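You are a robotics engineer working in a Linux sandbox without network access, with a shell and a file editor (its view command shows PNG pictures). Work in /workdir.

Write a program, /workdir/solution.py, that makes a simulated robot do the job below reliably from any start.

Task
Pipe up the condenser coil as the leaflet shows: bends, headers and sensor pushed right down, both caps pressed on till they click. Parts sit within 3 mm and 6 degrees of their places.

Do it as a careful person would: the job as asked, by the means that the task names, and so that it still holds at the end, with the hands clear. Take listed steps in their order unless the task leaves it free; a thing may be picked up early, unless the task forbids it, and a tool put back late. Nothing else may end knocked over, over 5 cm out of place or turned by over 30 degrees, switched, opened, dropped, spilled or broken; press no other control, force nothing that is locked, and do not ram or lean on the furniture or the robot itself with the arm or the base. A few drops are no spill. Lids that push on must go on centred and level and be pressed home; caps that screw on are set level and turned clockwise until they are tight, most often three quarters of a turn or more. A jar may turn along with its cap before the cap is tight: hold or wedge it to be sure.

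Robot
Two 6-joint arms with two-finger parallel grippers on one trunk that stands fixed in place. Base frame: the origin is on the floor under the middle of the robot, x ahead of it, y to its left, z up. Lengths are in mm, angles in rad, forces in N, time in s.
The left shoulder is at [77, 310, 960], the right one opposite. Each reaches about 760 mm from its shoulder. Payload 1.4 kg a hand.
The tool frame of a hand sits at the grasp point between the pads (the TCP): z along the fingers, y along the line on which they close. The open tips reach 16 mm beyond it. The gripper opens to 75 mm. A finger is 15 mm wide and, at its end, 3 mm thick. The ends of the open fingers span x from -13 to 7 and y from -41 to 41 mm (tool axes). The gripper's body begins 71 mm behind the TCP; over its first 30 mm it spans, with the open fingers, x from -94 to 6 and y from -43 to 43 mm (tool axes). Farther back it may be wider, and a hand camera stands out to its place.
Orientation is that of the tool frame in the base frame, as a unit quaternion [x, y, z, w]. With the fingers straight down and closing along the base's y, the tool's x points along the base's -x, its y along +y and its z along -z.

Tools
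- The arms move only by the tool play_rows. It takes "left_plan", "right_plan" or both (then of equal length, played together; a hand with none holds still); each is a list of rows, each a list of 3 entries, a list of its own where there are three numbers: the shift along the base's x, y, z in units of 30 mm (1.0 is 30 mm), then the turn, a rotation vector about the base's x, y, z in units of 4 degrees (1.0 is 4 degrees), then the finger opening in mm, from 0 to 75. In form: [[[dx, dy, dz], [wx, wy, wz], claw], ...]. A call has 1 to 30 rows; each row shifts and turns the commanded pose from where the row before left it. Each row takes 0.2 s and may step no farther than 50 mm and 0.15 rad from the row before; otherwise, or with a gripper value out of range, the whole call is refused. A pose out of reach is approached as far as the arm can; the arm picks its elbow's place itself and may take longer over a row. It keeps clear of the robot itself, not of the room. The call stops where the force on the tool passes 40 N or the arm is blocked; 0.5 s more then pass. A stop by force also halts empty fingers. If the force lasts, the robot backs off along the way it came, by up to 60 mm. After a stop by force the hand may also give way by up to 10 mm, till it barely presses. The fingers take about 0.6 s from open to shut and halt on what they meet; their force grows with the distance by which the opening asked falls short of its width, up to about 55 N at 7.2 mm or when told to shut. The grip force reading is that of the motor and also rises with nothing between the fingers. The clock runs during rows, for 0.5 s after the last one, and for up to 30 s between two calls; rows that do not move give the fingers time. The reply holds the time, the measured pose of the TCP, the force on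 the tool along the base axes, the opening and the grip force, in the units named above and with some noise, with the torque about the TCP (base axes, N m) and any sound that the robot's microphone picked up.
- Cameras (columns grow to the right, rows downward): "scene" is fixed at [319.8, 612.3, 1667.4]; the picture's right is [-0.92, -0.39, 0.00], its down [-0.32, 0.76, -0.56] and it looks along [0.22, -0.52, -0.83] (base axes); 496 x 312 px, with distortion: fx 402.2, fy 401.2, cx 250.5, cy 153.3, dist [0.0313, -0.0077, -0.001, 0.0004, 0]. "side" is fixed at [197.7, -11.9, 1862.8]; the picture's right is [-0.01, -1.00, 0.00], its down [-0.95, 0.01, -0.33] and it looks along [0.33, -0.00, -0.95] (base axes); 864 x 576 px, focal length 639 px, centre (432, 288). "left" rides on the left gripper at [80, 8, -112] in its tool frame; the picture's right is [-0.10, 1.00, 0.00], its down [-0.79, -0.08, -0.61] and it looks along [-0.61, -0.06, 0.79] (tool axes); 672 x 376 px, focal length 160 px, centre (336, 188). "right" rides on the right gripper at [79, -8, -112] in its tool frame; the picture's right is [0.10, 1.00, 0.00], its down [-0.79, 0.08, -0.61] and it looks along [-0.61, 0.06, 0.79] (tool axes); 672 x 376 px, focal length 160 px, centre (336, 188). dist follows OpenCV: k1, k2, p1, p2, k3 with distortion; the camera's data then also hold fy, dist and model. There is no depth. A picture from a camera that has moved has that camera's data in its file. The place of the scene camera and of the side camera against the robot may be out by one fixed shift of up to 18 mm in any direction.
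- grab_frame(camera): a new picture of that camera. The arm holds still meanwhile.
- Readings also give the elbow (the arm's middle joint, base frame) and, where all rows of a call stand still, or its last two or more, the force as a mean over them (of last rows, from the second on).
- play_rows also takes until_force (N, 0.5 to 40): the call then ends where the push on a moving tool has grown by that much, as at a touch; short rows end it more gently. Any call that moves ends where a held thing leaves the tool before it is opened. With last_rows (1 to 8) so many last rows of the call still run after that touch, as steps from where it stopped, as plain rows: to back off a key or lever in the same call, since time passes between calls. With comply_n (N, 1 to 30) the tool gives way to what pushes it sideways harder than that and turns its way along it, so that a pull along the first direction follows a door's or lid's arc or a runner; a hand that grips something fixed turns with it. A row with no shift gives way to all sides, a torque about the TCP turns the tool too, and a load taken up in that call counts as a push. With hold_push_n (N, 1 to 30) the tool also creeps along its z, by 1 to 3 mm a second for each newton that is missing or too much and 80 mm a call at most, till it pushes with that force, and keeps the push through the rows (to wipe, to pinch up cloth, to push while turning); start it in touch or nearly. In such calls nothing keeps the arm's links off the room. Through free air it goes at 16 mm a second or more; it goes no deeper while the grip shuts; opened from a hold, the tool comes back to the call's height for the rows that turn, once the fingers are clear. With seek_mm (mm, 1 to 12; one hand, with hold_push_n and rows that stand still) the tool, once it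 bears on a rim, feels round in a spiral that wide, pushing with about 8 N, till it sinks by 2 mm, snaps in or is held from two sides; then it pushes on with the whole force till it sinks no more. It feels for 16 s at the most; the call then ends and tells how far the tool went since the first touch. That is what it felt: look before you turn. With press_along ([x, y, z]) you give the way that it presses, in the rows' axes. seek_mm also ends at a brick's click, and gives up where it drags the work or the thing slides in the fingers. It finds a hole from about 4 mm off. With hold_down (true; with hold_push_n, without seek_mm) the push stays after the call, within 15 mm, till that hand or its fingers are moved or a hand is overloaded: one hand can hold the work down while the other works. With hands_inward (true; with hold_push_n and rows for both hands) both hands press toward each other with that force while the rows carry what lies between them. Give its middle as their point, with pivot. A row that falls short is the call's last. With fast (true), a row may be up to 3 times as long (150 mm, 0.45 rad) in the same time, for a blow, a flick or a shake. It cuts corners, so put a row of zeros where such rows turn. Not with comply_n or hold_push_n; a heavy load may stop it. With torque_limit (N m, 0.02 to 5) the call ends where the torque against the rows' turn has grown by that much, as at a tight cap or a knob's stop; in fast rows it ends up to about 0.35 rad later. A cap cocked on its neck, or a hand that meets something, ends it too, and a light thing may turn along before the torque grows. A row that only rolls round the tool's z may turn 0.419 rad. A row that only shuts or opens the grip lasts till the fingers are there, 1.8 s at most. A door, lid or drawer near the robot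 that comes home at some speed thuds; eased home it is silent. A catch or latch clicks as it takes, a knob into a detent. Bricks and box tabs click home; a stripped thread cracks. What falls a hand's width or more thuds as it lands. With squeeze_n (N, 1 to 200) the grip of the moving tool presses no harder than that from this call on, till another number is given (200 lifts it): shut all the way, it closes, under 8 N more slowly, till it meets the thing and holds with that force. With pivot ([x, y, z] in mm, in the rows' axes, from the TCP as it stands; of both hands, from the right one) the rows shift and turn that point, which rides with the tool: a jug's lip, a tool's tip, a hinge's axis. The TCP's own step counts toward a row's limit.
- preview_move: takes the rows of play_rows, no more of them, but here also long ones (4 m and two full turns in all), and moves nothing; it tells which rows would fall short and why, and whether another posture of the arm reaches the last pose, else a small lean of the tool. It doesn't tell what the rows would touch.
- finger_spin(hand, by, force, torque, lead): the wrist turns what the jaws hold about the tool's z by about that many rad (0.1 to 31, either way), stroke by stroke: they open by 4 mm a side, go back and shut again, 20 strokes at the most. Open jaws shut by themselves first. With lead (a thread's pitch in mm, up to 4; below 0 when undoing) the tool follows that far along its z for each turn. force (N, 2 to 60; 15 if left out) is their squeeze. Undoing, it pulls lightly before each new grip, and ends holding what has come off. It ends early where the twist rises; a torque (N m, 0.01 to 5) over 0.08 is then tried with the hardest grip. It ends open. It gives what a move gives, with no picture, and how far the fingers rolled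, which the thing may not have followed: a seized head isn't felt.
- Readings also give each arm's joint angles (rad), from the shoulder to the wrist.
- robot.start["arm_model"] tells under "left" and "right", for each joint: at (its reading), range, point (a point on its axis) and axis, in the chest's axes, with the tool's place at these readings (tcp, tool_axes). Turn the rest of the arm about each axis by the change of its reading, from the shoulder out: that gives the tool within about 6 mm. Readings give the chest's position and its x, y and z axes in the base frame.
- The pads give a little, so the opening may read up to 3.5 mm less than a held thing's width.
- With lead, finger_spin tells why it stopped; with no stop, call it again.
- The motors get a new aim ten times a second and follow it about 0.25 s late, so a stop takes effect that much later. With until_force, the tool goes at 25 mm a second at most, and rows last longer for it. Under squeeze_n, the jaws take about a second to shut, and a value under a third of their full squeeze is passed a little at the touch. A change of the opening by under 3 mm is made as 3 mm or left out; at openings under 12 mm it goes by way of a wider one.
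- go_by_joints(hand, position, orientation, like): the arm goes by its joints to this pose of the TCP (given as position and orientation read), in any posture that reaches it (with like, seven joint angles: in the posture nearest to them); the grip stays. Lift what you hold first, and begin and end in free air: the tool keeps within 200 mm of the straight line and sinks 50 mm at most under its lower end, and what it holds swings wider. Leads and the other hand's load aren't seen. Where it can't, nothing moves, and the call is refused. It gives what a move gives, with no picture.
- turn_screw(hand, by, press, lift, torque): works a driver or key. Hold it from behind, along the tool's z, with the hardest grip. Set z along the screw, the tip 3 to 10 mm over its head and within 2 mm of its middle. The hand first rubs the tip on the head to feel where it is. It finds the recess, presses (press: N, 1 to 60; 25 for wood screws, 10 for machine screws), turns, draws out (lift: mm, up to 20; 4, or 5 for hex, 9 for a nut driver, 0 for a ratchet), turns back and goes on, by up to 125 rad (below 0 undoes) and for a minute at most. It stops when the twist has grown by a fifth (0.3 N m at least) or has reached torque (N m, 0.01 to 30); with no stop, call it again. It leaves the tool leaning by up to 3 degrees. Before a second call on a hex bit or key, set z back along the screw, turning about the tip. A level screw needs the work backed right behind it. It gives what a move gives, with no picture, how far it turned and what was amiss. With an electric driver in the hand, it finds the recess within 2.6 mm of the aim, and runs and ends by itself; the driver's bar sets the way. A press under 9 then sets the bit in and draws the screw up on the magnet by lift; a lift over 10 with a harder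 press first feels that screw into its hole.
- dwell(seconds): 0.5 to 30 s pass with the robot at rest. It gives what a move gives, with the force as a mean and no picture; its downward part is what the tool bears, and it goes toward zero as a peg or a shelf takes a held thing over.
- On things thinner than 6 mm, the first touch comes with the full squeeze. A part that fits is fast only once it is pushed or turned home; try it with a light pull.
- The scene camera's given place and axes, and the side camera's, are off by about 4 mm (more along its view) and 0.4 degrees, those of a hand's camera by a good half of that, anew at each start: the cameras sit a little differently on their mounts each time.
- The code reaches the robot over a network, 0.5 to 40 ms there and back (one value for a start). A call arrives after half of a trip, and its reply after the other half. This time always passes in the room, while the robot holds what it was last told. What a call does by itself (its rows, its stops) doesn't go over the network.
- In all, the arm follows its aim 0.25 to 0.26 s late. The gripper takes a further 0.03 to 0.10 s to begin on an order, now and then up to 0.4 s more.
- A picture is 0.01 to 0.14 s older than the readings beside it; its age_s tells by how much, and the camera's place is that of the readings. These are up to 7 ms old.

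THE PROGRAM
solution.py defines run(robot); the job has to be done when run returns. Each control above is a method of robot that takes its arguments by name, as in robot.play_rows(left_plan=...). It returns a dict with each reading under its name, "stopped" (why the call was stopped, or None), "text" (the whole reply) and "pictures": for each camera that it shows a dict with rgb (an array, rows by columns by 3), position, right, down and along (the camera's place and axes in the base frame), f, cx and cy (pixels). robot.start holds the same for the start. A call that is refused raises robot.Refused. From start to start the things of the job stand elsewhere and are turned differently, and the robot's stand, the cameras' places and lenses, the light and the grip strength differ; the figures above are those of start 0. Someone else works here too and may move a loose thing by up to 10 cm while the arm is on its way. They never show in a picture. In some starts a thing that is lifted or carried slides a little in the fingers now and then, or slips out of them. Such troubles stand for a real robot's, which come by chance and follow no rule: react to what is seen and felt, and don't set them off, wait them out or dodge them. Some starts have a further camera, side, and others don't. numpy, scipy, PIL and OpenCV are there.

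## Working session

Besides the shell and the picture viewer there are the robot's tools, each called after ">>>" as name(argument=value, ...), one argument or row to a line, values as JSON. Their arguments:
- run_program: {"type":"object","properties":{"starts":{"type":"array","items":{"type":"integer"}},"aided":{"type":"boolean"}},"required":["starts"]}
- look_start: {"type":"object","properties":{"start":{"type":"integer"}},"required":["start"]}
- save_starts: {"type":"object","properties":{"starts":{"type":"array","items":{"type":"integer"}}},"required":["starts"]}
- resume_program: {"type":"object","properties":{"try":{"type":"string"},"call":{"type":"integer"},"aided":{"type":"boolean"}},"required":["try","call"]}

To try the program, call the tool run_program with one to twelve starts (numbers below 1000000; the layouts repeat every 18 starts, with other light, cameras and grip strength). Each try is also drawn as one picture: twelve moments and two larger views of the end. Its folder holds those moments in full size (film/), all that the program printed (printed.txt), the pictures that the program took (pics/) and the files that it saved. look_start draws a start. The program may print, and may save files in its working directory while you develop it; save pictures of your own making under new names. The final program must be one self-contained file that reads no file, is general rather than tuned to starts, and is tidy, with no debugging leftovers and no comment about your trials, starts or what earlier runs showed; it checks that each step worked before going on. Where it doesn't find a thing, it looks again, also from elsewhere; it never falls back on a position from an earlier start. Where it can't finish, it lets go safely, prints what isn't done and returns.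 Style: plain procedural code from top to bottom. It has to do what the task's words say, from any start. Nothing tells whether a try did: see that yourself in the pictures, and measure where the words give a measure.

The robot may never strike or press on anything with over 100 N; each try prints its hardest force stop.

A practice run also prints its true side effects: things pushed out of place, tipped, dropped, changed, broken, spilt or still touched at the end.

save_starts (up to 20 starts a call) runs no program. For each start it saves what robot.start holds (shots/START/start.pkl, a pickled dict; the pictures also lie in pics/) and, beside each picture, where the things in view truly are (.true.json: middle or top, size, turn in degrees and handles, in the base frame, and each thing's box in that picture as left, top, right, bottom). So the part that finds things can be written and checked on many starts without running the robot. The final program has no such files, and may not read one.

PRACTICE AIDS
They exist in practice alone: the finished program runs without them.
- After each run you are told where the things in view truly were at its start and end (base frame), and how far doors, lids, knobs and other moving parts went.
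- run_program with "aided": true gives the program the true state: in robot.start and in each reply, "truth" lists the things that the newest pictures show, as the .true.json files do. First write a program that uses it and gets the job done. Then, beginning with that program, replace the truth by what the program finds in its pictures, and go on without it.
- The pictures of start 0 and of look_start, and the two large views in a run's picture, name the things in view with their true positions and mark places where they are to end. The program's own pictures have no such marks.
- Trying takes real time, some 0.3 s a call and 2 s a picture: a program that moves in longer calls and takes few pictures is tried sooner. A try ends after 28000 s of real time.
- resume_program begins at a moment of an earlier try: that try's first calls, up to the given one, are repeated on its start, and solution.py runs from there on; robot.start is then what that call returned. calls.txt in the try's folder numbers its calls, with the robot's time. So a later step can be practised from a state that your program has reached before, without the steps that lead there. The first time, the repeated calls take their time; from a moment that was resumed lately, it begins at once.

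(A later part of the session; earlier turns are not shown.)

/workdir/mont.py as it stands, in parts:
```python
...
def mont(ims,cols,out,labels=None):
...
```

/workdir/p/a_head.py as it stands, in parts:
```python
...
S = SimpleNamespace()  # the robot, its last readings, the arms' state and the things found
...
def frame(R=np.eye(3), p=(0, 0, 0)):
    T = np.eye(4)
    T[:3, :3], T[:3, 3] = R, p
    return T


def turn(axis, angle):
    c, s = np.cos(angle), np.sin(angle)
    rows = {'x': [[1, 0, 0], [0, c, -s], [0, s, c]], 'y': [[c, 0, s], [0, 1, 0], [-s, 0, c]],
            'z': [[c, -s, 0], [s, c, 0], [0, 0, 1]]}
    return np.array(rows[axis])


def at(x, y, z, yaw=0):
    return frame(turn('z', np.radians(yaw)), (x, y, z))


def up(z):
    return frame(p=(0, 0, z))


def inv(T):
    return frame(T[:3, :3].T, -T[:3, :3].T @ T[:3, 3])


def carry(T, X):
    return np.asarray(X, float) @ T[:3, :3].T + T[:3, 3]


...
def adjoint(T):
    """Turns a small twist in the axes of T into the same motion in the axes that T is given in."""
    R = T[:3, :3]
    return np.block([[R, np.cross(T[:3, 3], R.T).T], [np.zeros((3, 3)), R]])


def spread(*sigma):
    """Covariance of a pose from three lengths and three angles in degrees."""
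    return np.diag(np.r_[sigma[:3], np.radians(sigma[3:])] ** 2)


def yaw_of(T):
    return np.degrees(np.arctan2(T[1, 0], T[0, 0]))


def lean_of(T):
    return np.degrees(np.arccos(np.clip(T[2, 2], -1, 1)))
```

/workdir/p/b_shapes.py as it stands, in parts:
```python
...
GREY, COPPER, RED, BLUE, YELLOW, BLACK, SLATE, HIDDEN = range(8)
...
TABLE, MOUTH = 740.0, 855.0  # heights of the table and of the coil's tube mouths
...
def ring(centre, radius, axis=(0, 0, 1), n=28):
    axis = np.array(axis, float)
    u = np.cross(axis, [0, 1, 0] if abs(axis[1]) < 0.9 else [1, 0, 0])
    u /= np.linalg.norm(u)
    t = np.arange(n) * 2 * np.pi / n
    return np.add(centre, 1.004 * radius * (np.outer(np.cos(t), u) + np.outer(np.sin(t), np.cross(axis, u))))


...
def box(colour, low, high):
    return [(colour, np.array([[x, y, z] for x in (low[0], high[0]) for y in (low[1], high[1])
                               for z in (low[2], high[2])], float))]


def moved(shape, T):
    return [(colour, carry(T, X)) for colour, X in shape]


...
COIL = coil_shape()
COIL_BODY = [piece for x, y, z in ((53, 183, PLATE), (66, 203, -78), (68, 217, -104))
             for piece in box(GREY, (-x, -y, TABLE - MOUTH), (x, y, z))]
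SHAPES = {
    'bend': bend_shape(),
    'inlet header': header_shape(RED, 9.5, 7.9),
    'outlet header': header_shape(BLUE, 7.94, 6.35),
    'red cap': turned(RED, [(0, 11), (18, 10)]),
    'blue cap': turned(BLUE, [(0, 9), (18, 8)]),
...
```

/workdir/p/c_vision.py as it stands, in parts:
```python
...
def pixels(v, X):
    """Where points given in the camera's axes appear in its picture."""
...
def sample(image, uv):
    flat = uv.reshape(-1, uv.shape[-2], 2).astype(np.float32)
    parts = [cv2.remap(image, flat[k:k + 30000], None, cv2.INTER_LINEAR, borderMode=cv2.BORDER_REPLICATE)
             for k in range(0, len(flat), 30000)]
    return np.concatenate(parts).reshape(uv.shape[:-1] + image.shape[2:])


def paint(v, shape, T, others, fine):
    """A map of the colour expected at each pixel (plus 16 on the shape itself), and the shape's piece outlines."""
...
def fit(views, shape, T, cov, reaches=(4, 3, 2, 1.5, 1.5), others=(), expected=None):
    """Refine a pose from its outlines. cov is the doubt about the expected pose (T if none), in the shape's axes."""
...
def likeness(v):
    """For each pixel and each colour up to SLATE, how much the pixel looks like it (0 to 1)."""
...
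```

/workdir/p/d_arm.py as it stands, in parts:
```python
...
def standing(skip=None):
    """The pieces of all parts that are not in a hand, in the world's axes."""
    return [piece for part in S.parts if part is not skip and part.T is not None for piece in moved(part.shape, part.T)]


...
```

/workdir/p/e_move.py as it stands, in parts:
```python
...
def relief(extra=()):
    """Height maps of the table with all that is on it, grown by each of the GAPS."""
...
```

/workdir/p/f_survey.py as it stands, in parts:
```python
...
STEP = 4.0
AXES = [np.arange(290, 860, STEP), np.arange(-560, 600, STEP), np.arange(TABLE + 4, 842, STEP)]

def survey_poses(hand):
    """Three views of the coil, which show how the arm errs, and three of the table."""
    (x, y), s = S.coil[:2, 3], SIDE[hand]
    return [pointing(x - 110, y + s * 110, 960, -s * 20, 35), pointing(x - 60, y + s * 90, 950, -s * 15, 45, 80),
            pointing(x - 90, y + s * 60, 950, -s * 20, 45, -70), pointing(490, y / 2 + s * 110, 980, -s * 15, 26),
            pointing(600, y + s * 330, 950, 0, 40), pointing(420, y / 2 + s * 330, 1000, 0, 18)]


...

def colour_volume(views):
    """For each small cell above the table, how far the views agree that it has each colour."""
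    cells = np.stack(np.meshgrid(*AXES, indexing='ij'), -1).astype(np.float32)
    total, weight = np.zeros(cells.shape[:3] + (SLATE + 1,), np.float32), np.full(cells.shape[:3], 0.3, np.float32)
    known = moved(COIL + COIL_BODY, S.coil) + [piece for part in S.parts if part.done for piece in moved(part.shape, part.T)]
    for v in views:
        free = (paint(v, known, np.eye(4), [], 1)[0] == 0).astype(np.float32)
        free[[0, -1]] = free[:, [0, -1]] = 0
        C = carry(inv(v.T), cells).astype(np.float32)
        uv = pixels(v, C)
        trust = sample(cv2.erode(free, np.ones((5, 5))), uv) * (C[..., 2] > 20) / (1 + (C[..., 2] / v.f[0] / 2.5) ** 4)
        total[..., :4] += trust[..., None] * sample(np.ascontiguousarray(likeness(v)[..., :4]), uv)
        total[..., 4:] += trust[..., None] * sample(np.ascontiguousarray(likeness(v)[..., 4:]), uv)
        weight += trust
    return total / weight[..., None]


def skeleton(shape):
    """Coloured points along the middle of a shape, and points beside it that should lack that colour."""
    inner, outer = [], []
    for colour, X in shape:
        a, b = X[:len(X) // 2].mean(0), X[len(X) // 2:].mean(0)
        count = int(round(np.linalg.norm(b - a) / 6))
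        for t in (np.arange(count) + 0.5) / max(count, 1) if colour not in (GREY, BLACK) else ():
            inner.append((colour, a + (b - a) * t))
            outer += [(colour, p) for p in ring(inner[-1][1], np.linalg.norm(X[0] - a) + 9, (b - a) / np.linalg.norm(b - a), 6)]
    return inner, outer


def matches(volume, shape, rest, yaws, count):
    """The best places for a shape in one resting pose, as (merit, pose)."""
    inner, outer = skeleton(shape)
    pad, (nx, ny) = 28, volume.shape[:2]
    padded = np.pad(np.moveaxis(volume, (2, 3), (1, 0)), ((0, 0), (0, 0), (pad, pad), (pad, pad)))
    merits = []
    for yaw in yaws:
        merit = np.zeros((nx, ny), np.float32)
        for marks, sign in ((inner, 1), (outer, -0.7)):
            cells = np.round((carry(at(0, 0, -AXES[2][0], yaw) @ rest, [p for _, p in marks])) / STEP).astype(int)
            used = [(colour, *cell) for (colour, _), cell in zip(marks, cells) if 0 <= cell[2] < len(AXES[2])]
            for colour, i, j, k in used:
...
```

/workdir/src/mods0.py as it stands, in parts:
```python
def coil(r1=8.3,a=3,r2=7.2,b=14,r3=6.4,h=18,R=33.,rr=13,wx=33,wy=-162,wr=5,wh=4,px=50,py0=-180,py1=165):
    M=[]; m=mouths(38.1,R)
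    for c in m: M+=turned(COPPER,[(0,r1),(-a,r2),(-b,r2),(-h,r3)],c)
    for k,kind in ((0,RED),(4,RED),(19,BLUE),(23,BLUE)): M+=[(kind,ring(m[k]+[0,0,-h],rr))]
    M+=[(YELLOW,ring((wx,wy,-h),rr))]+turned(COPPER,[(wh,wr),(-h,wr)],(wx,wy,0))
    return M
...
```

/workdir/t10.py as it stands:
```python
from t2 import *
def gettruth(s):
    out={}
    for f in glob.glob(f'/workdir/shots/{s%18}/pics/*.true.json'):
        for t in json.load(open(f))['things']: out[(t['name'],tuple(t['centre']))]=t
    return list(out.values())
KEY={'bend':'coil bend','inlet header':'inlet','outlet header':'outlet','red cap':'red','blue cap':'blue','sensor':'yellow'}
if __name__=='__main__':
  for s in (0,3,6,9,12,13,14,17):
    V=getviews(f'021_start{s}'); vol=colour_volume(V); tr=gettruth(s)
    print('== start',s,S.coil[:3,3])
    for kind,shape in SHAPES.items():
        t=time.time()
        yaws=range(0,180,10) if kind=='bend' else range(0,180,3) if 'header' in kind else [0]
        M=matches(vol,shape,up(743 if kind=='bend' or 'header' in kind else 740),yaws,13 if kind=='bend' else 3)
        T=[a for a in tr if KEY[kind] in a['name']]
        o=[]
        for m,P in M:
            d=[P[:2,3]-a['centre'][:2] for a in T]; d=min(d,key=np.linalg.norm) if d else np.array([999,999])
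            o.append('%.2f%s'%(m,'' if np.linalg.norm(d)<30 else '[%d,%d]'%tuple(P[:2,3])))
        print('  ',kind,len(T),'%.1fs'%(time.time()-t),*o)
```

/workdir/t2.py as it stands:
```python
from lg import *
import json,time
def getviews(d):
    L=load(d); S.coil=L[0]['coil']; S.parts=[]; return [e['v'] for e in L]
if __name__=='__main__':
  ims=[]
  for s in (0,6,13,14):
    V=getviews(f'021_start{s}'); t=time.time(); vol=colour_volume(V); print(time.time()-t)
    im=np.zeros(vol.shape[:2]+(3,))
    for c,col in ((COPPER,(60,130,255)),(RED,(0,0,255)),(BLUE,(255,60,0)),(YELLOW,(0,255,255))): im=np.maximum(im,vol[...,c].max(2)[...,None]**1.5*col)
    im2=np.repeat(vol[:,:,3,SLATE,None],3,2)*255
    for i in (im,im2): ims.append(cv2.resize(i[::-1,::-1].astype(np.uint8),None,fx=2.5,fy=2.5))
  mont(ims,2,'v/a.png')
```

View /workdir/v/a.png

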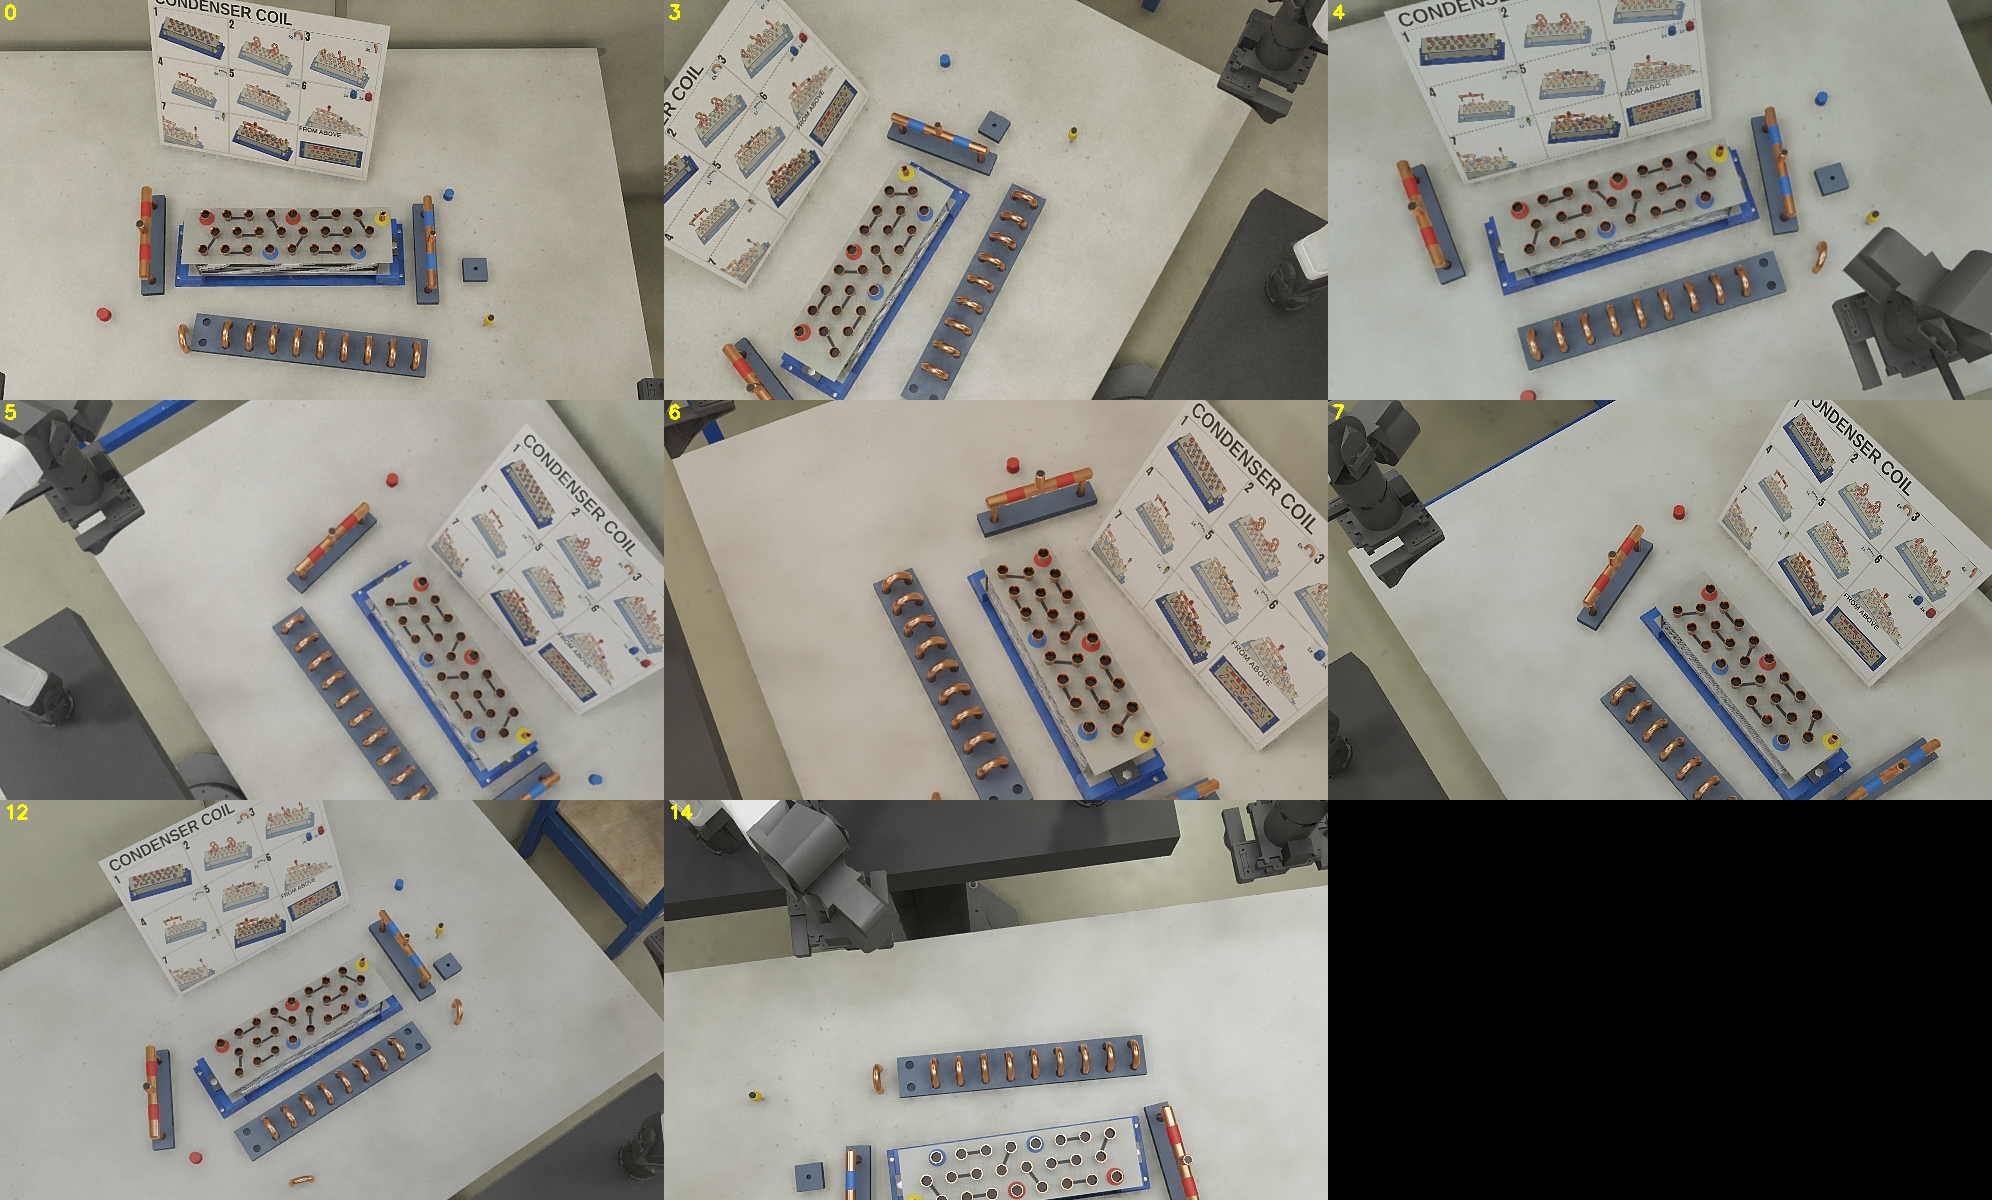

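```bash
cd /workdir; python3 - <<'EOF'
s=open('p/f_survey.py').read()
s=s[:s.index('def colour_volume')]
s+='''def colour_volume(views):
    """For each small cell above the table, how far the views agree that it has each colour."""
    cells = np.stack(np.meshgrid(*AXES, indexing='ij'), -1).astype(np.float32)
    total, weight = np.zeros(cells.shape[:3] + (SLATE + 1,), np.float32), np.full(cells.shape[:3], 0.3, np.float32)
    for v in views:
        free = (paint(v, moved(COIL + COIL_BODY, S.coil) + standing(), np.eye(4), [], 1)[0] == 0).astype(np.float32)
        free[[0, -1]] = free[:, [0, -1]] = 0
        C = carry(inv(v.T), cells).astype(np.float32)
        uv = pixels(v, C)
        trust = sample(cv2.erode(free, np.ones((5, 5))), uv) * (C[..., 2] > 20) / (1 + (C[..., 2] / v.f[0] / 2.5) ** 4)
        total[..., :4] += trust[..., None] * sample(np.ascontiguousarray(likeness(v)[..., :4]), uv)
        total[..., 4:] += trust[..., None] * sample(np.ascontiguousarray(likeness(v)[..., 4:]), uv)
        weight += trust
    x, y = cells[..., 0] - S.coil[0, 3], cells[..., 1] - S.coil[1, 3]
    leaflet = (x > 115) & (y > -200) & (y < 250) | (x > 190) & (abs(y) < 300)
    return total / np.where(leaflet, np.inf, weight)[..., None]


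def skeleton(shape):
    """Weighted, coloured points: along the middle of a shape, and beside it, where that colour should be lacking."""
    marks = []
    for colour, X in shape:
        a, b = X[:len(X) // 2].mean(0), X[len(X) // 2:].mean(0)
        count = int(round(np.linalg.norm(b - a) / 6))
        for t in (np.arange(count) + 0.5) / max(count, 1) if colour not in (GREY, BLACK) else ():
            middle, radius = a + (b - a) * t, np.linalg.norm(X[0] - a)
            marks += [[1, colour, *middle]]
            marks += [[-0.12, colour, *p] for p in ring(middle, radius + 9, (b - a) / np.linalg.norm(b - a), 6)]
    marks = np.array(marks)
    colours = set(marks[:, 1])
    for colour in colours:
        own = marks[:, 1] == colour
        marks[own, 0] /= (marks[own, 0] > 0).sum() * len(colours)
    return marks


def matches(volume, shape, stance, yaws):
    """The places that suit a shape in one stance, as (merit, pose)."""
    marks, pad, (nx, ny) = skeleton(shape), 32, volume.shape[:2]
    padded = np.pad(np.moveaxis(volume, (2, 3), (1, 0)), ((0, 0), (0, 0), (pad, pad), (pad, pad)))
    merits = np.zeros((len(yaws), nx, ny), np.float32)
    for merit, yaw in zip(merits, yaws):
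        cells = np.round(carry(at(0, 0, TABLE - AXES[2][0], yaw) @ stance, marks[:, 2:]) / STEP).astype(int)
        for (weight, colour), (i, j, k) in zip(marks[:, :2], cells):
            merit += weight * padded[int(colour), np.clip(k, 0, len(AXES[2]) - 1), pad + i:pad + i + nx, pad + j:pad + j + ny]
    best, which = merits.max(0), merits.argmax(0)
    peaks = np.argwhere((best == cv2.dilate(best, np.ones((9, 9)))) & (best > 0.36))
    return [(best[i, j], at(AXES[0][i], AXES[1][j], TABLE, yaws[which[i, j]]) @ stance) for i, j in peaks]


def find_fixtures(volume):
    """Boxes round the slate-coloured rack and holders."""
    slate = (volume[:, :, 3, SLATE] > 0.4).astype(np.uint8)
    count, label = cv2.connectedComponents(cv2.morphologyEx(slate, cv2.MORPH_OPEN, np.ones((3, 3))))
    boxes = []
    for k in range(1, count):
        (x, y), (a, b), yaw = cv2.minAreaRect(np.argwhere(label == k).astype(np.float32) * STEP)
        if a * b > 900:
            boxes += moved(box(GREY, (-a / 2, -b / 2, 0), (a / 2, b / 2, 15)), at(AXES[0][0] + x, AXES[1][0] + y, TABLE, yaw))
    return boxes


def missing(kind):
    return COUNT.get(kind, 1) - sum(part.kind == kind for part in S.parts)


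def find_parts(views):
    """Find all parts that are neither seated nor in a hand: the large ones first, as they may hide small ones."""
    S.parts = [part for part in S.parts if part.done or part.T is None]
    for kinds in (('inlet header', 'outlet header'), ('bend', 'red cap', 'blue cap', 'sensor')):
        volume = colour_volume(views)
        if 'inlet header' in kinds:
            S.fixtures = find_fixtures(volume)
        for kind in filter(missing, kinds):
            shape = SHAPES[kind]
            found = [match for stance, yaws in STANCES[kind] for match in matches(volume, shape, stance, yaws)]
            for merit, T in sorted(found, key=lambda match: -match[0]):
                if missing(kind) and all(apart(shape, T, part) > 10 for part in S.parts if part.T is not None):
                    S.parts.append(SimpleNamespace(kind=kind, shape=shape, T=T, done=False, grip=None, merit=merit))
    for part in S.parts:
        if part.T is not None and not part.done:
            others = standing(part) + moved(COIL + COIL_BODY, S.coil)
            nearest = sorted(views, key=lambda v: np.linalg.norm(v.T[:3, 3] - part.T[:3, 3]) / v.f[0])[:8]
            f = fit(nearest, part.shape, part.T, resting(part.T, 3, 2, 5), (2, 1.5, 1.5), others)
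            part.T, part.score = f.T, (f.score, f.count)


def apart(shape, T, part):
    """The least distance between the middle lines of a shape and of a part."""
    a, b = (carry(pose, marks[marks[:, 0] > 0, 2:]) for pose, marks in ((T, skeleton(shape)), (part.T, skeleton(part.shape))))
    return np.linalg.norm(a[:, None] - b, axis=2).min()


def resting(T, sideways, height, yaw):
    """The doubt, in its own axes, about the pose of something that rests on a level surface."""
    A = adjoint(frame(T[:3, :3].T))
    return A @ spread(sideways, sideways, height, 0.4, 0.4, yaw) @ A.T
'''
s=s.replace('''

def survey_poses''','''COUNT = {'bend': 10}


def lying(height):
    return frame(turn('x', np.pi / 2), (0, 0, height))


STANCES = {
    'bend': [(up(3), range(0, 180, 10)), (lying(6.35), range(0, 360, 15))],
    'inlet header': [(up(5), range(0, 180, 3))],
    'outlet header': [(up(5), range(0, 180, 3))],
    'red cap': [(up(0), [0])],
    'blue cap': [(up(0), [0])],
    'sensor': [(up(0), [0]), (lying(8), range(0, 360, 20))],
}


def survey_poses''',1)
open('p/f_survey.py','w').write(s)
EOF
cat > t13.py <<'EOF'
from t10 import *
ims=[]
for s in (0,3,6,9,12,13,14,17):
    V=getviews(f'021_start{s}'); tr=gettruth(s); t=time.time(); find_parts(V)
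    print('== start',s,'%.1fs'%(time.time()-t),len(S.parts),len(S.fixtures))
    D=[]
    for p in S.parts:
        T=[a for a in tr if KEY[p.kind] in a['name']]
        a=min(T,key=lambda a:np.linalg.norm(p.T[:2,3]-a['centre'][:2]))
        D.append([*(p.T[:2,3]-a['centre'][:2]),p.T[2,3]-a['foot_top_z'][0],(yaw_of(p.T)-a['yaw']+90)%180-90 if p.kind=='bend' or 'header' in p.kind else 0,lean_of(p.T),p.merit,*p.score])
    D=np.array(D); D[:,:2]-=np.median(D[:,:2],0)
    for p,d in zip(S.parts,D):
        if p.kind!='bend' or abs(d[:4]).max()>3.5: print('   %-14s'%p.kind,d)
    print('   bends rms',np.sqrt((D[[p.kind=='bend' for p in S.parts]]**2).mean(0)))
    m=relief()[0]; ims.append(cv2.cvtColor(np.clip((m[50:400][::-1,::-1]-740)**.5*23,0,255).astype(np.uint8),cv2.COLOR_GRAY2BGR))
mont(ims,2,'v/a.png')
EOF
python3 t13.py
```

```text
== start 0 18.7s 15 6
   inlet header   [  -0.03   -0.12    1.02   -0.33    0.04    0.6     0.71 1025.  ]
   outlet header  [  0.66  -0.24   1.4   -0.15   0.18   0.6    0.68 933.  ]
   red cap        [ -0.46   0.25   0.96   0.     0.04   0.89   0.9  274.  ]
   blue cap       [ 0.36  0.91  1.43  0.    0.01  0.78  0.97 74.  ]
   sensor         [  0.84  -0.03   1.31   0.     0.08   0.83   0.84 289.  ]
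   bends rms [  0.38   0.28   2.19   0.17   0.13   0.59   0.77 921.94]
== start 3 16.1s 15 7
   inlet header   [  1.14   0.02   0.86  -0.24   0.16   0.5    0.69 829.  ]
   outlet header  [ -0.94  -0.48   1.3   -0.24   0.2    0.57   0.69 985.  ]
   red cap        [  1.2    0.43   0.03   0.     0.01   0.89   0.84 193.  ]
   blue cap       [ -1.97   0.1    2.19   0.     0.01   0.87   0.94 149.  ]
   sensor         [  0.     0.73   1.58   0.     0.07   0.73   0.46 150.  ]
   bends rms [  0.62   0.23   2.6    0.66   0.08   0.56   0.68 729.94]
== start 6 19.9s 15 6
   inlet header   [  2.19  -0.25   0.41   0.19   0.11   0.59   0.71 931.  ]
   outlet header  [ -0.04  -0.87   1.3   -0.79   0.25   0.58   0.65 984.  ]
   red cap        [  1.92  -0.58   1.11   0.     0.01   0.81   0.88 158.  ]
   blue cap       [ -0.04  -0.78   1.27   0.     0.03   0.87   0.8  133.  ]
   sensor         [ -0.15   0.3    2.99   0.     0.07   0.83   0.5  208.  ]
   bends rms [  0.61   0.19   1.93   0.42   0.16   0.59   0.7  811.92]
== start 9 19.4s 15 6
   inlet header   [   1.26    0.56    0.55   -0.66    0.2     0.6     0.69 1129.  ]
   outlet header  [ -0.42  -0.29   2.08   0.33   0.17   0.56   0.71 899.  ]
   red cap        [  0.82  -0.99   1.63   0.     0.03   0.83   0.88 180.  ]
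   blue cap       [ -1.72   0.93   2.8    0.     0.01   0.85   0.69 124.  ]
   sensor         [  0.08   0.64   2.31   0.     0.02   0.83   0.58 133.  ]
   bends rms [  0.42   0.27   2.15   0.74   0.16   0.57   0.69 779.68]
== start 12 20.1s 15 6
   inlet header   [   1.59   -0.5     2.34    0.27    0.12    0.59    0.71 1174.  ]
   outlet header  [  -0.97   -0.67    1.41    0.      0.07    0.56    0.74 1167.  ]
   red cap        [  1.39   0.42   1.71   0.     0.03   0.87   0.92 247.  ]
   blue cap       [ -0.71  -0.76   1.03   0.     0.01   0.86   0.99 166.  ]
   sensor         [ -1.26  -0.85   2.     0.     0.04   0.87   0.84 219.  ]
   bends rms [  0.51   0.37   2.5    0.29   0.12   0.61   0.8  904.99]
== start 13 16.4s 15 7
   inlet header   [   1.05   -0.43    2.4    -0.7     0.34    0.6     0.7  1100.  ]
   outlet header  [ -0.7   -0.83   1.3   -0.24   0.18   0.61   0.65 998.  ]
   red cap        [  1.35  -0.61   1.46   0.     0.03   0.88   0.92 231.  ]
   blue cap       [ -1.75  -0.13   1.52   0.     0.01   0.88   0.95 177.  ]
   sensor         [ -0.85  -0.42   1.93   0.     0.01   0.82   0.76 289.  ]
   bends rms [  0.45   0.3    2.42   0.77   0.13   0.59   0.78 964.75]
== start 14 17.1s 15 6
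   inlet header   [  -1.09    0.27    1.77   -0.16    0.22    0.57    0.7  1049.  ]
   outlet header  [  1.38  -0.25   0.58   0.03   0.13   0.57   0.64 819.  ]
   red cap        [ -1.52   0.52   1.27   0.     0.03   0.83   0.86 137.  ]
   blue cap       [  1.4    1.19   1.77   0.     0.01   0.87   0.8  131.  ]
   sensor         [  1.87  -2.95  -0.29   0.     0.03   0.82   0.59 181.  ]
   bends rms [  0.67   0.6    2.32   0.51   0.19   0.61   0.72 838.8 ]
== start 17 21.1s 15 5
   inlet header   [  -0.62  -41.98    1.64   -0.33    0.45    0.58    0.71 1116.  ]
   outlet header  [   1.52  -42.5     0.72    0.63    0.13    0.61    0.72 1126.  ]
   bend           [   0.42  -41.76    1.92    0.      0.08    0.69    0.77 1090.  ]
   bend           [   0.    -41.79    2.48    0.55    0.18    0.57    0.79 1134.  ]
   red cap        [  0.05 -40.23  -0.23   0.     0.01   0.82   0.84 141.  ]
   blue cap       [  1.75 -42.94   0.13   0.     0.03   0.83   0.7  161.  ]
   sensor         [  1.77 -42.16   1.66   0.     0.03   0.88   0.77 268.  ]
   bends rms [  0.72  18.69   2.12   0.4    0.12   0.59   0.74 902.19]
```

View /workdir/v/a.png

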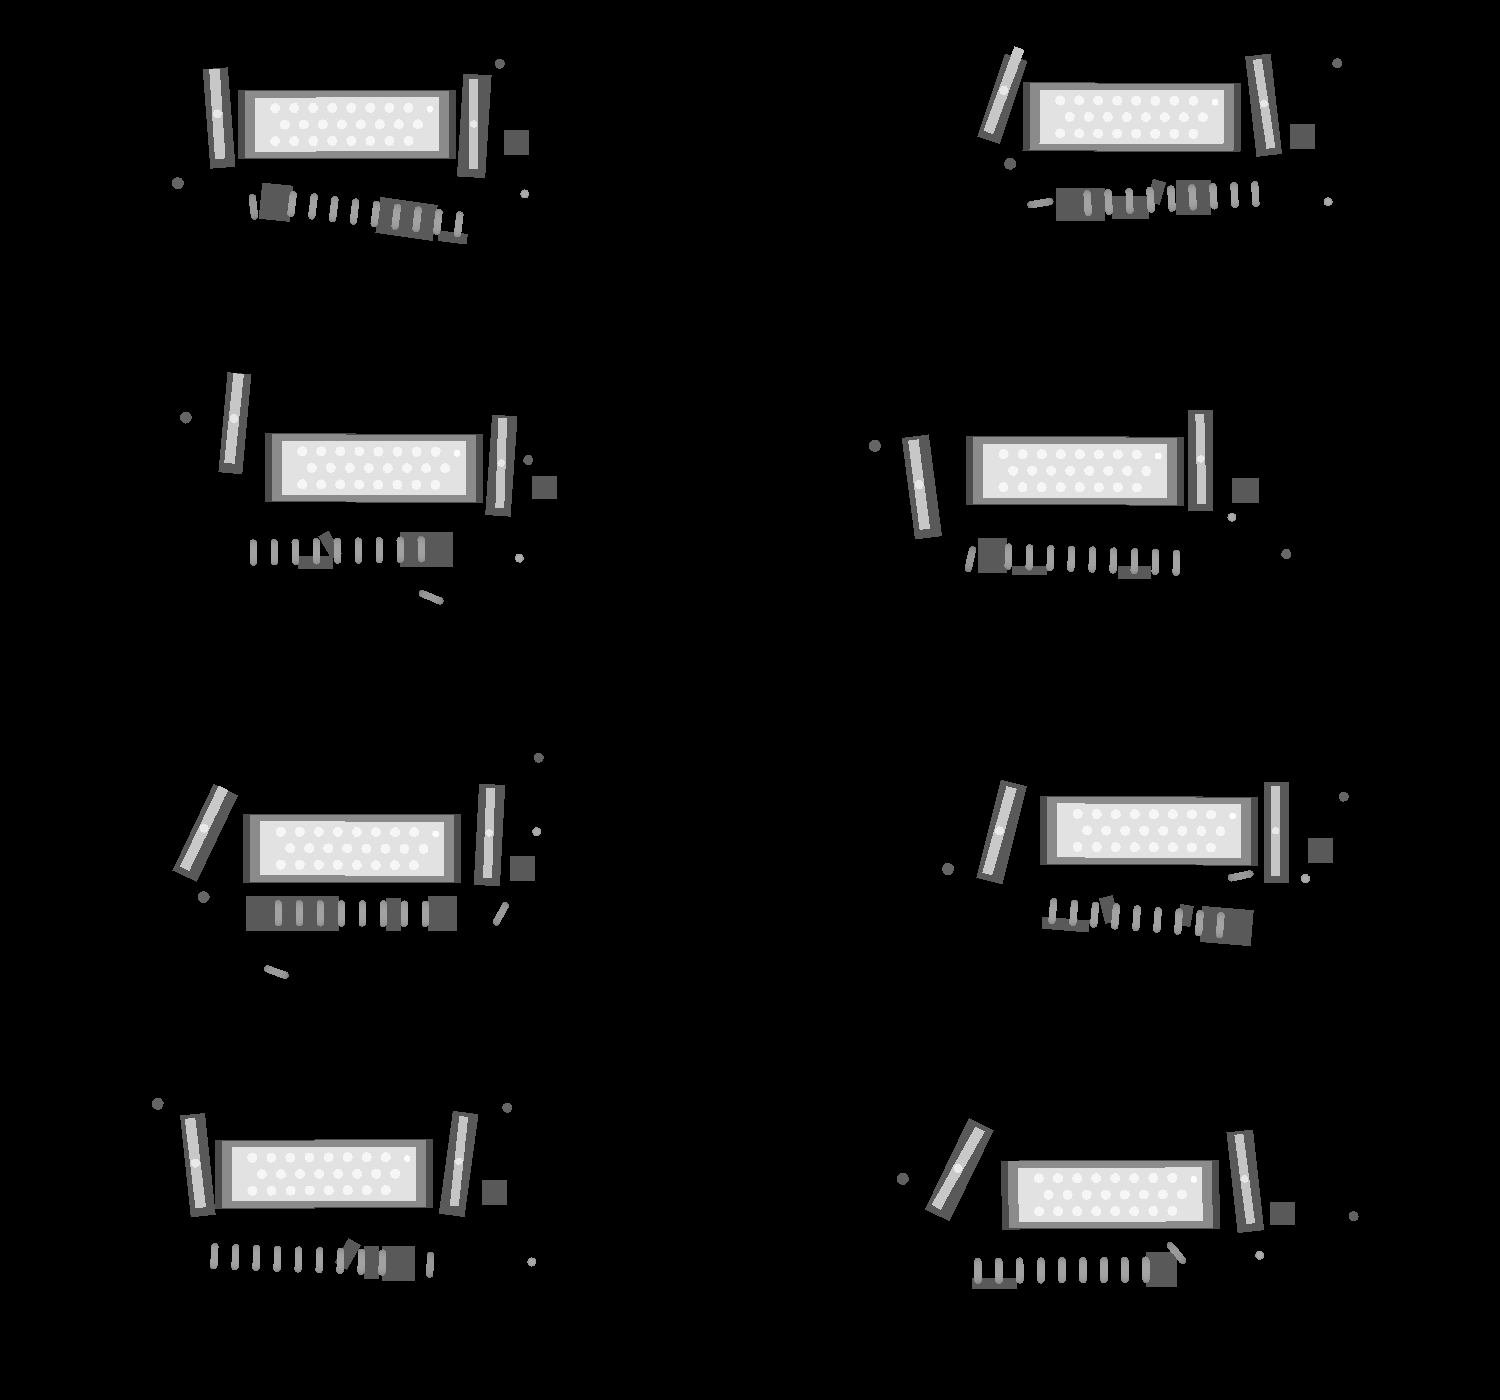

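```bash
cd /workdir; python3 - <<'EOF'
s=open('p/f_survey.py').read()
s=s.replace('''def colour_volume(views):
    """For each small cell above the table, how far the views agree that it has each colour."""
    cells = np.stack(np.meshgrid(*AXES, indexing='ij'), -1).astype(np.float32)''','''def colour_volume(views, heights=AXES[2]):
    """For each small cell above the table, how far the views agree that it has each colour."""
    cells = np.stack(np.meshgrid(*AXES[:2], heights, indexing='ij'), -1).astype(np.float32)''')
s=s.replace('''def find_fixtures(volume):
    """Boxes round the slate-coloured rack and holders."""
    slate = (volume[:, :, 3, SLATE] > 0.4).astype(np.uint8)
    count, label = cv2.connectedComponents(cv2.morphologyEx(slate, cv2.MORPH_OPEN, np.ones((3, 3))))
    boxes = []''','''def find_fixtures(views):
    """Boxes round the leaflet and the slate-coloured rack and holders."""
    slate = (colour_volume(views, [TABLE + 16])[:, :, 0, SLATE] > 0.4).astype(np.uint8)
    slate = cv2.morphologyEx(cv2.morphologyEx(slate, cv2.MORPH_CLOSE, np.ones((2, 2))), cv2.MORPH_OPEN, np.ones((3, 3)))
    count, label = cv2.connectedComponents(slate)
    boxes = moved(LEAFLET, S.coil)''')
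s=s.replace('''        if 'inlet header' in kinds:
            S.fixtures = find_fixtures(volume)
''','')
s=s.replace('''            part.T, part.score = f.T, (f.score, f.count)
''','''            part.T, part.score = f.T, (f.score, f.count)
    S.fixtures = find_fixtures(views)
''')
open('p/f_survey.py','w').write(s)
s=open('p/b_shapes.py').read()
s=s.replace("SHAPES = {","LEAFLET = box(GREY, (120, -200, TABLE - MOUTH), (400, 250, 100))\nSHAPES = {")
open('p/b_shapes.py','w').write(s)
EOF
sed -i 's/for s in (0,3,6,9,12,13,14,17):/for s in (0,3,6,14):/' t13.py; python3 t13.py | grep ==
```

```text
== start 0 21.4s 15 5
== start 3 20.2s 15 5
== start 6 21.6s 15 5
== start 14 18.6s 15 5
```

View /workdir/v/a.png

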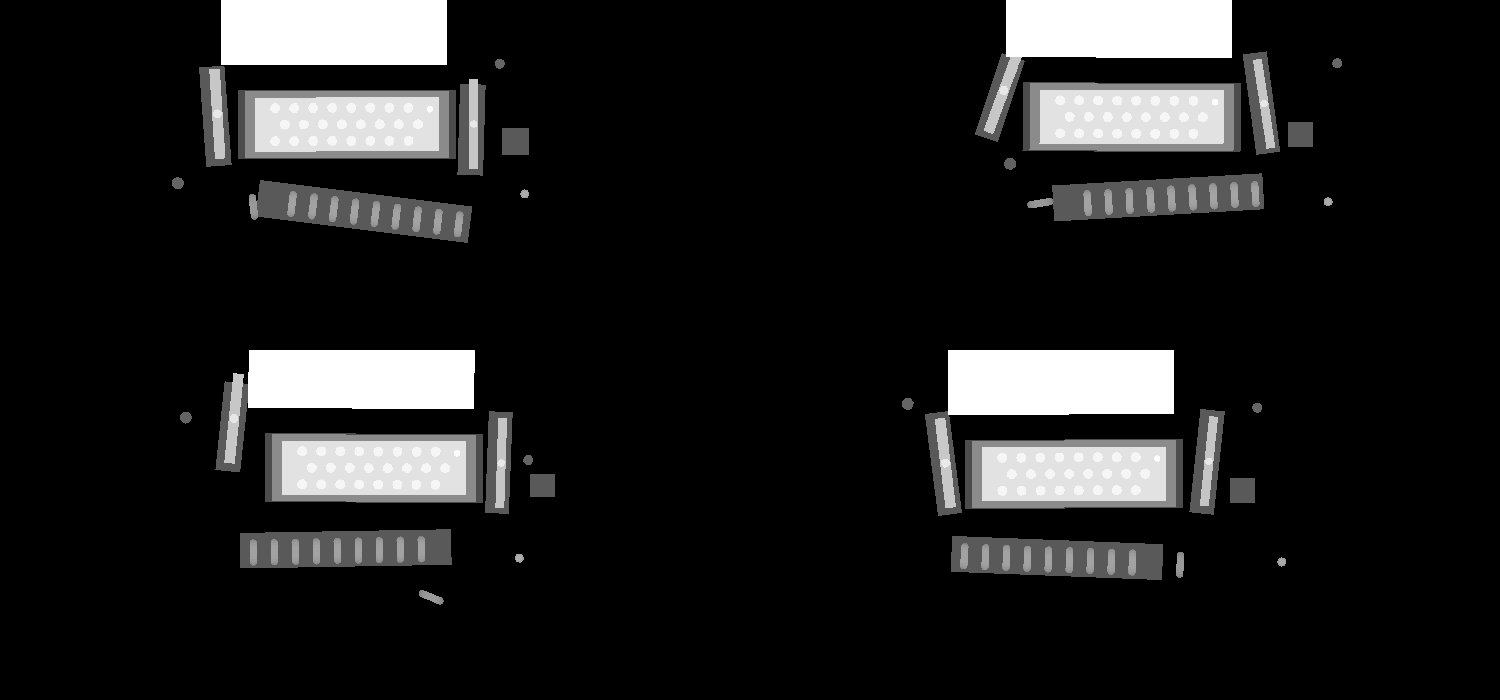

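```bash
cd /workdir; grep -rh "heard" runs/018_start2/printed.txt | head -3; head -c 1500 runs/018_start2/calls.txt; echo; grep -rhoi "stopped[^']*" runs/*/printed.txt | sort | uniq -c | sort -rn | head; ls runs/018_start2
```

```text
    thrust16 1 [  2.99   2.49 -14.64] [ 0.55 -0.1 ] [-7.   3.   5.1] heard: snap
    thrust16 1 [ -3.15   0.33 -15.04] [-0.08 -0.51] [1.5 1.  5.7] heard: snap
1 4.2 s play_rows
2 6.2 s play_rows
3 9.9 s play_rows
4 9.9 s grab_frame
5 13.8 s play_rows
6 13.8 s grab_frame
7 19.7 s play_rows
8 19.7 s grab_frame
9 23.8 s play_rows
10 27.6 s play_rows
11 27.6 s grab_frame
12 32.0 s play_rows
13 32.0 s grab_frame
14 38.2 s play_rows
15 38.2 s grab_frame
16 42.7 s play_rows
17 46.6 s play_rows
18 46.6 s grab_frame
19 51.1 s play_rows
20 56.2 s play_rows
21 56.2 s grab_frame
22 57.4 s play_rows
23 62.5 s play_rows
24 69.8 s play_rows
25 69.8 s grab_frame
26 74.5 s play_rows
27 78.8 s play_rows
28 82.8 s play_rows
29 87.2 s play_rows
30 90.9 s play_rows
31 90.9 s grab_frame
32 91.2 s grab_frame
33 95.9 s play_rows
34 100.6 s play_rows
35 100.6 s grab_frame
36 101.7 s play_rows
37 107.2 s play_rows
38 107.2 s grab_frame
39 107.2 s grab_frame
40 111.7 s play_rows
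41 115.6 s play_rows
42 115.6 s grab_frame
43 120.2 s play_rows
44 125.3 s play_rows
45 125.3 s grab_frame
46 126.5 s play_rows
47 131.7 s play_rows
48 138.5 s play_rows
49 138.6 s grab_frame
50 143.0 s play_rows
51 147.3 s play_rows
52 151.2 s play_rows
53 155.0 s play_rows
54 159.3 s play_rows
55 163.0 s play_rows
56 166.7 s play_rows
57 166.7 s grab_frame
58 170.7 s play_rows
59 174.4 s play_rows
60 178.1 s play_rows
61 181.9 s play_rows
62 181.9 s grab_frame
63 185.9 s play_rows
64 189.6 s play_rows
65 193.3 s play_rows
66 197.0 s play_rows
67 197.0 s grab_frame
68 201.0 s play_rows
69 204.7 s play_rows
70 208.6 s play_rows
71 212.3 s play_rows
72 212.3 s grab_frame
73 216.4 s pl
      4 stopped in row 2 (left hand): the arm was blocked (hand on something outside); the commanded pose is now the measured one
      2 stopped in row 4 (left hand): the arm was blocked; the commanded pose is now the measured one []
      2 stopped
      1 stopped in row 9 (left hand): the arm was blocked (hand on something outside); the commanded pose is now the measured one
      1 stopped in row 8 (left hand): the arm was blocked (hand on something outside); the commanded pose is now the measured one
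      1 stopped in row 7 (right hand): the arm was blocked (hand on something outside); the commanded pose is now the measured one []
      1 stopped in row 6 (left hand): the arm was blocked (hand on something outside); the commanded pose is now the measured one
      1 stopped in row 5 (left hand): the force on the tool passed its limit at 40 N (the readings are from after the stop); the commanded pose is now the measured one
      1 stopped in row 5 (left hand): the arm was blocked (hand on something outside); the commanded pose is now the measured one [
      1 stopped in row 5 (left hand): the arm was blocked (hand on something outside); the commanded pose is now the measured one
calls.txt
film
film.png
log.pkl
pics
printed.txt
solution.py
```

```bash
cd /workdir; cut -c1-170 runs/018_start2/printed.txt | grep -v TRUTH | head -120
```

```text
left True [-0.08  0.02  0.54 -1.49 -0.05 -0.42] [ 1.53 -3.02 -0.87  0.06 -1.06  0.06] [-1.77  1.    1.19 -0.03 -0.04  0.03]
right True [ 0.08 -0.09  0.55  1.17 -0.79  0.45] [10.9  -4.42  0.7   0.06 -0.92  0.09] [-0.89 -0.22 -0.5   0.05 -0.08 -0.04]
PLAN inlet header left 85 tilt 60 cant 0 [-8.27 -9.18 85.6 ] 15.8
    found True 0.64 495 [ 0.97  4.21  1.18  0.3  -0.15 -0.76]
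    settle [ 0.14 -0.37  0.56]
    settle [-0.44 -0.16  1.51]
    found False 0.71 633 [-0.33 -0.01  0.42  0.16  0.01 -0.17]
    grasp err 14.8 [1.06 0.1  0.83]
    held True [-0.13 -0.15 -0.08] 0.79 689 [-0.55  0.12  0.06 -0.39  0.1  -0.16]
    settle [ -8.7    2.23 -12.77]
    settle [-0.56  3.47 -7.99]
    settle [2.86 0.38 0.58]
    settle [-0.81  0.44 -3.72]
    settle [ 0.8   0.84 -0.35]
    held True [ 0.46 -1.01  0.36] 0.81 676 [ 0.17  0.46 -0.02  0.28 -0.09  0.1 ]
    hover [-0.19 -1.13  3.39] [-0.26  0.05] [ 5.  -1.3 -1.4]
    sunk [ 1.71 -0.96 -3.07] [-0.63  0.16] [-1.8  0.1 -1.8]
    down [  1.35  -2.69 -10.37] [-0.74  0.16] [ 0.   0.1 -1.1]
    lever 180.0
    seen 0.67 500 [  2.03  -1.44 -12.06] [-1.42  0.58]
PLAN outlet header right 94 tilt 48 cant 0 [-8.    5.81 87.94] 12.7
    found False 0.68 425 [ 3.33  1.39  1.3  -0.08 -0.38  0.6 ]
    settle [-0.42 -0.51 -0.25]
    settle [-0.65  0.17 -0.76]
    found True 0.7 536 [-0.12  0.24  0.05 -0.14 -0.11  0.29]
    grasp err 11.7 [-1.32  0.51 -1.08]
    held True [ 0.35 -0.27 -0.18] 0.76 507 [-0.17  1.23  0.21  0.25 -0.32 -0.09]
    settle [ -6.31  -3.05 -12.  ]
    settle [2.58 0.25 6.22]
    settle [-1.59 -0.26 -5.61]
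    settle [-0.47  0.4  -1.57]
    settle [-1.19 -0.75 -2.55]
    settle [ 0.91 -1.07  2.12]
    settle [ 0.92  0.3  -0.57]
    held True [ 0.27 -0.39  0.04] 0.74 477 [ 0.25 -0.25  0.32 -0.37 -0.21  0.41]
    hover [ 1.33 -0.05  5.02] [-0.5  -0.22] [ 1.4  1.2 -0.9]
    settle [0.73 0.64 1.27]
    settle [-0.65 -0.83 -1.74]
    settle [ 1.1   1.33 -1.56]
    settle [-2.06 -1.27 -4.35]
    held True [0.03 0.19 0.29] 0.73 427 [ 0.14 -0.18 -0.12 -0.02 -0.03  0.15]
    hover [-2.05 -0.32  0.94] [0.38 0.22] [-6.6 -1.5 -3.4]
    settle [-0.73 -0.9  -3.64]
    settle [2.85 0.97 2.46]
    settle [-0.36  0.29  2.19]
    settle [-2.43 -1.08 -0.81]
    held True [0.22 0.86 0.52] 0.75 456 [ 0.11 -0.19  0.12 -0.16 -0.13  0.08]
    hover [-3.54 -0.32  4.26] [ 0.37 -0.01] [-8.8 -2.9 -4.2]
    settle [ 0.34  0.1  -2.17]
    settle [ 3.12  2.32 10.82]
    settle [-0.36  0.12  1.63]
    settle [-1.65 -0.65 -2.66]
    held True [ 0.37 -0.08  0.27] 0.75 443 [ 0.2  -0.37 -0.13 -0.24 -0.01  0.17]
    hover [-1.37 -1.51  2.51] [0.06 0.14] [ 4.5  2.  -0.7]
    settle [-0.23  0.26  4.19]
    settle [-1.56 -1.69 -3.32]
    settle [ 0.25 -0.24  0.15]
    sunk [ 0.86  1.46 -3.3 ] [-0.53 -0.19] [-0.5 -0.3 -0.8]
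    down [  1.99   1.4  -13.8 ] [-0.38 -0.38] [-2.3 -1.4 -1.8]
    lever 142.13
    seen 0.75 338 [  1.66   1.76 -12.97] [-0.73 -0.97]
PLAN red cap left 80 tilt 54 cant 0 [ 7.19 -8.57 16.83] 22
    found False 0.97 97 [-2.2   2.21  0.37 -0.01 -0.02 -0.08]
    settle [ 4.48 -2.94 19.89]
    settle [0.38 0.5  1.71]
    settle [ 0.98 -1.33 -0.05]
    settle [ 0.76  0.07 -0.41]
    found False 0.7 61 [-2.   -0.6   0.56  0.   -0.02  0.01]
    grasp err 20.4 [-0.78  2.18 -0.63]
    held True [ 0.18 -0.29 -0.03] 0.7 47 [-0.57 -0.3  -0.19  0.17 -0.19  0.03]
    settle [-1.79 -1.05  1.51]
    settle [ 0.73  1.82 -3.8 ]
    settle [ 0.33 -0.23 -0.81]
    held True [-0.33  0.84 -0.18] 0.72 41 [-0.21  0.1  -0.07  0.12  0.01 -0.01]
    hover [0.82 0.66 4.52] [0.11 0.07] [-4.3  1.8 -1.4]
    sunk [ -2.02  -0.1  -10.2 ] [ 0.73 -0.2 ] [-0.4 -1.1  0.1]
    down [  4.14  -0.61 -12.74] [-0.99  0.42] [ 0.4 -0.9  0.1]
    lever 180.03
    F2 [  0.84   0.25 -12.8 ] [-0.   -0.04] [ 5.4 -2.2  2.7]
    F4 [  0.23   0.09 -14.43] [ 0.12 -0.03] [-4.2  1.3  2.3]
    F6 [  0.05  -0.93 -14.62] [ 0.03 -0.1 ] [ 6.2 -2.2  6.6]
    thrust16 1 [  2.99   2.49 -14.64] [ 0.55 -0.1 ] [-7.   3.   5.1] heard: snap
    thrust20 2 [  1.64  -0.07 -14.72] [-0.19  0.05] [ 0.7 -1.2  8.3]
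    thrust25 2 [  1.29   1.21 -14.42] [-0.45  0.18] [ 2.3 -1.4  7.8]
    thrust30 2 [ -2.54  -2.4  -14.89] [-0.43 -0.16] [-3.5 -0.3  6.5]
    relaxed [  0.61   0.04 -12.21] [-0.37  0.04] [ 0.6 -0.2  0.4]
    seen 0.93 80 [  0.68  -0.2  -13.85] [ 0.37 -0.33]
PLAN blue cap right 107 tilt 44 cant 0 [ 5.14  7.34 18.59] 18
    found True 0.88 69 [-1.22 -4.84  0.63  0.   -0.    0.05]
    settle [0.72 2.65 6.01]
    settle [ 1.71 -0.13  2.78]
    settle [ 1.68 -0.28 -0.66]
    settle [-0.45  0.91  0.96]
    found False 1.0 76 [-0.02 -0.55  1.62 -0.01  0.01  0.  ]
    grasp err 17.2 [-0.62 -0.71  0.45]
    held True [-0.23 -0.21  0.07] 0.68 52 [-0.09  0.28 -1.02 -0.05  0.   -0.01]
    settle [-0.65  0.26 -3.05]
    settle [1.29 0.8  2.78]
    settle [-0.38 -1.81  2.26]
    settle [1.45 0.13 4.51]
    settle [-0.27 -1.09 -2.75]
    held True [-0.4  -0.16 -0.08] 0.81 56 [ 0.11 -0.02 -0.36  0.2   0.22 -0.03]
    hover [-0.24 -1.21  2.39] [0.17 0.51] [-5.9 -3.2 -3.2]
    settle [ 0.19  1.59 -2.7 ]
    settle [ 0.93 -0.59 -1.21]
    settle [ 0.17  0.37 -0.38]
    held True [-0.    0.34  0.25] 0.79 53 [ 0.07  0.04 -0.46 -0.14  0.2  -0.01]
    hover [-0.18  0.46  4.13] [-0.19  0.02] [3.4 2.2 1.5]
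    sunk [ 0.2  0.5 -4. ] [-0.07 -0.18] [-4.9 -1.  -1.5]
    down [ -0.72   0.44 -12.75] [-0.21 -0.25] [1.9 1.1 1.4]
    lever 148.55
    F2 [ -2.14   0.55 -15.03] [ 0.58 -0.09] [-3.6 -1.9 -1.1]
    F4 [  0.12   0.14 -15.82] [ 0.2  -0.05] [2.8 1.2 3.7]
    F6 [ -1.8   -0.56 -16.31] [ 0.51 -0.04] [1.4 2.  4.4]
    F8 [ -2.63   0.15 -17.04] [ 0.83 -0.06] [3.5 1.9 8. ]
    thrust16 1 [ -3.15   0.33 -15.04] [-0.08 -0.51] [1.5 1.  5.7] heard: snap
    thrust20 1 [ -2.72   0.99 -15.62] [-0.34 -0.45] [1.4 0.7 8.9]
    thrust25 2 [ -1.39  -1.11 -15.93] [0.52 0.12] [-5.8 -1.1  5.1]
    thrust30 2 [ -3.48  -3.31 -15.69] [0.61 0.11] [-2.5  0.8  8.9]
    relaxed [ -1.48   0.36 -12.83] [0.28 0.4 ] [ 0.  -0.9  0.6]
```

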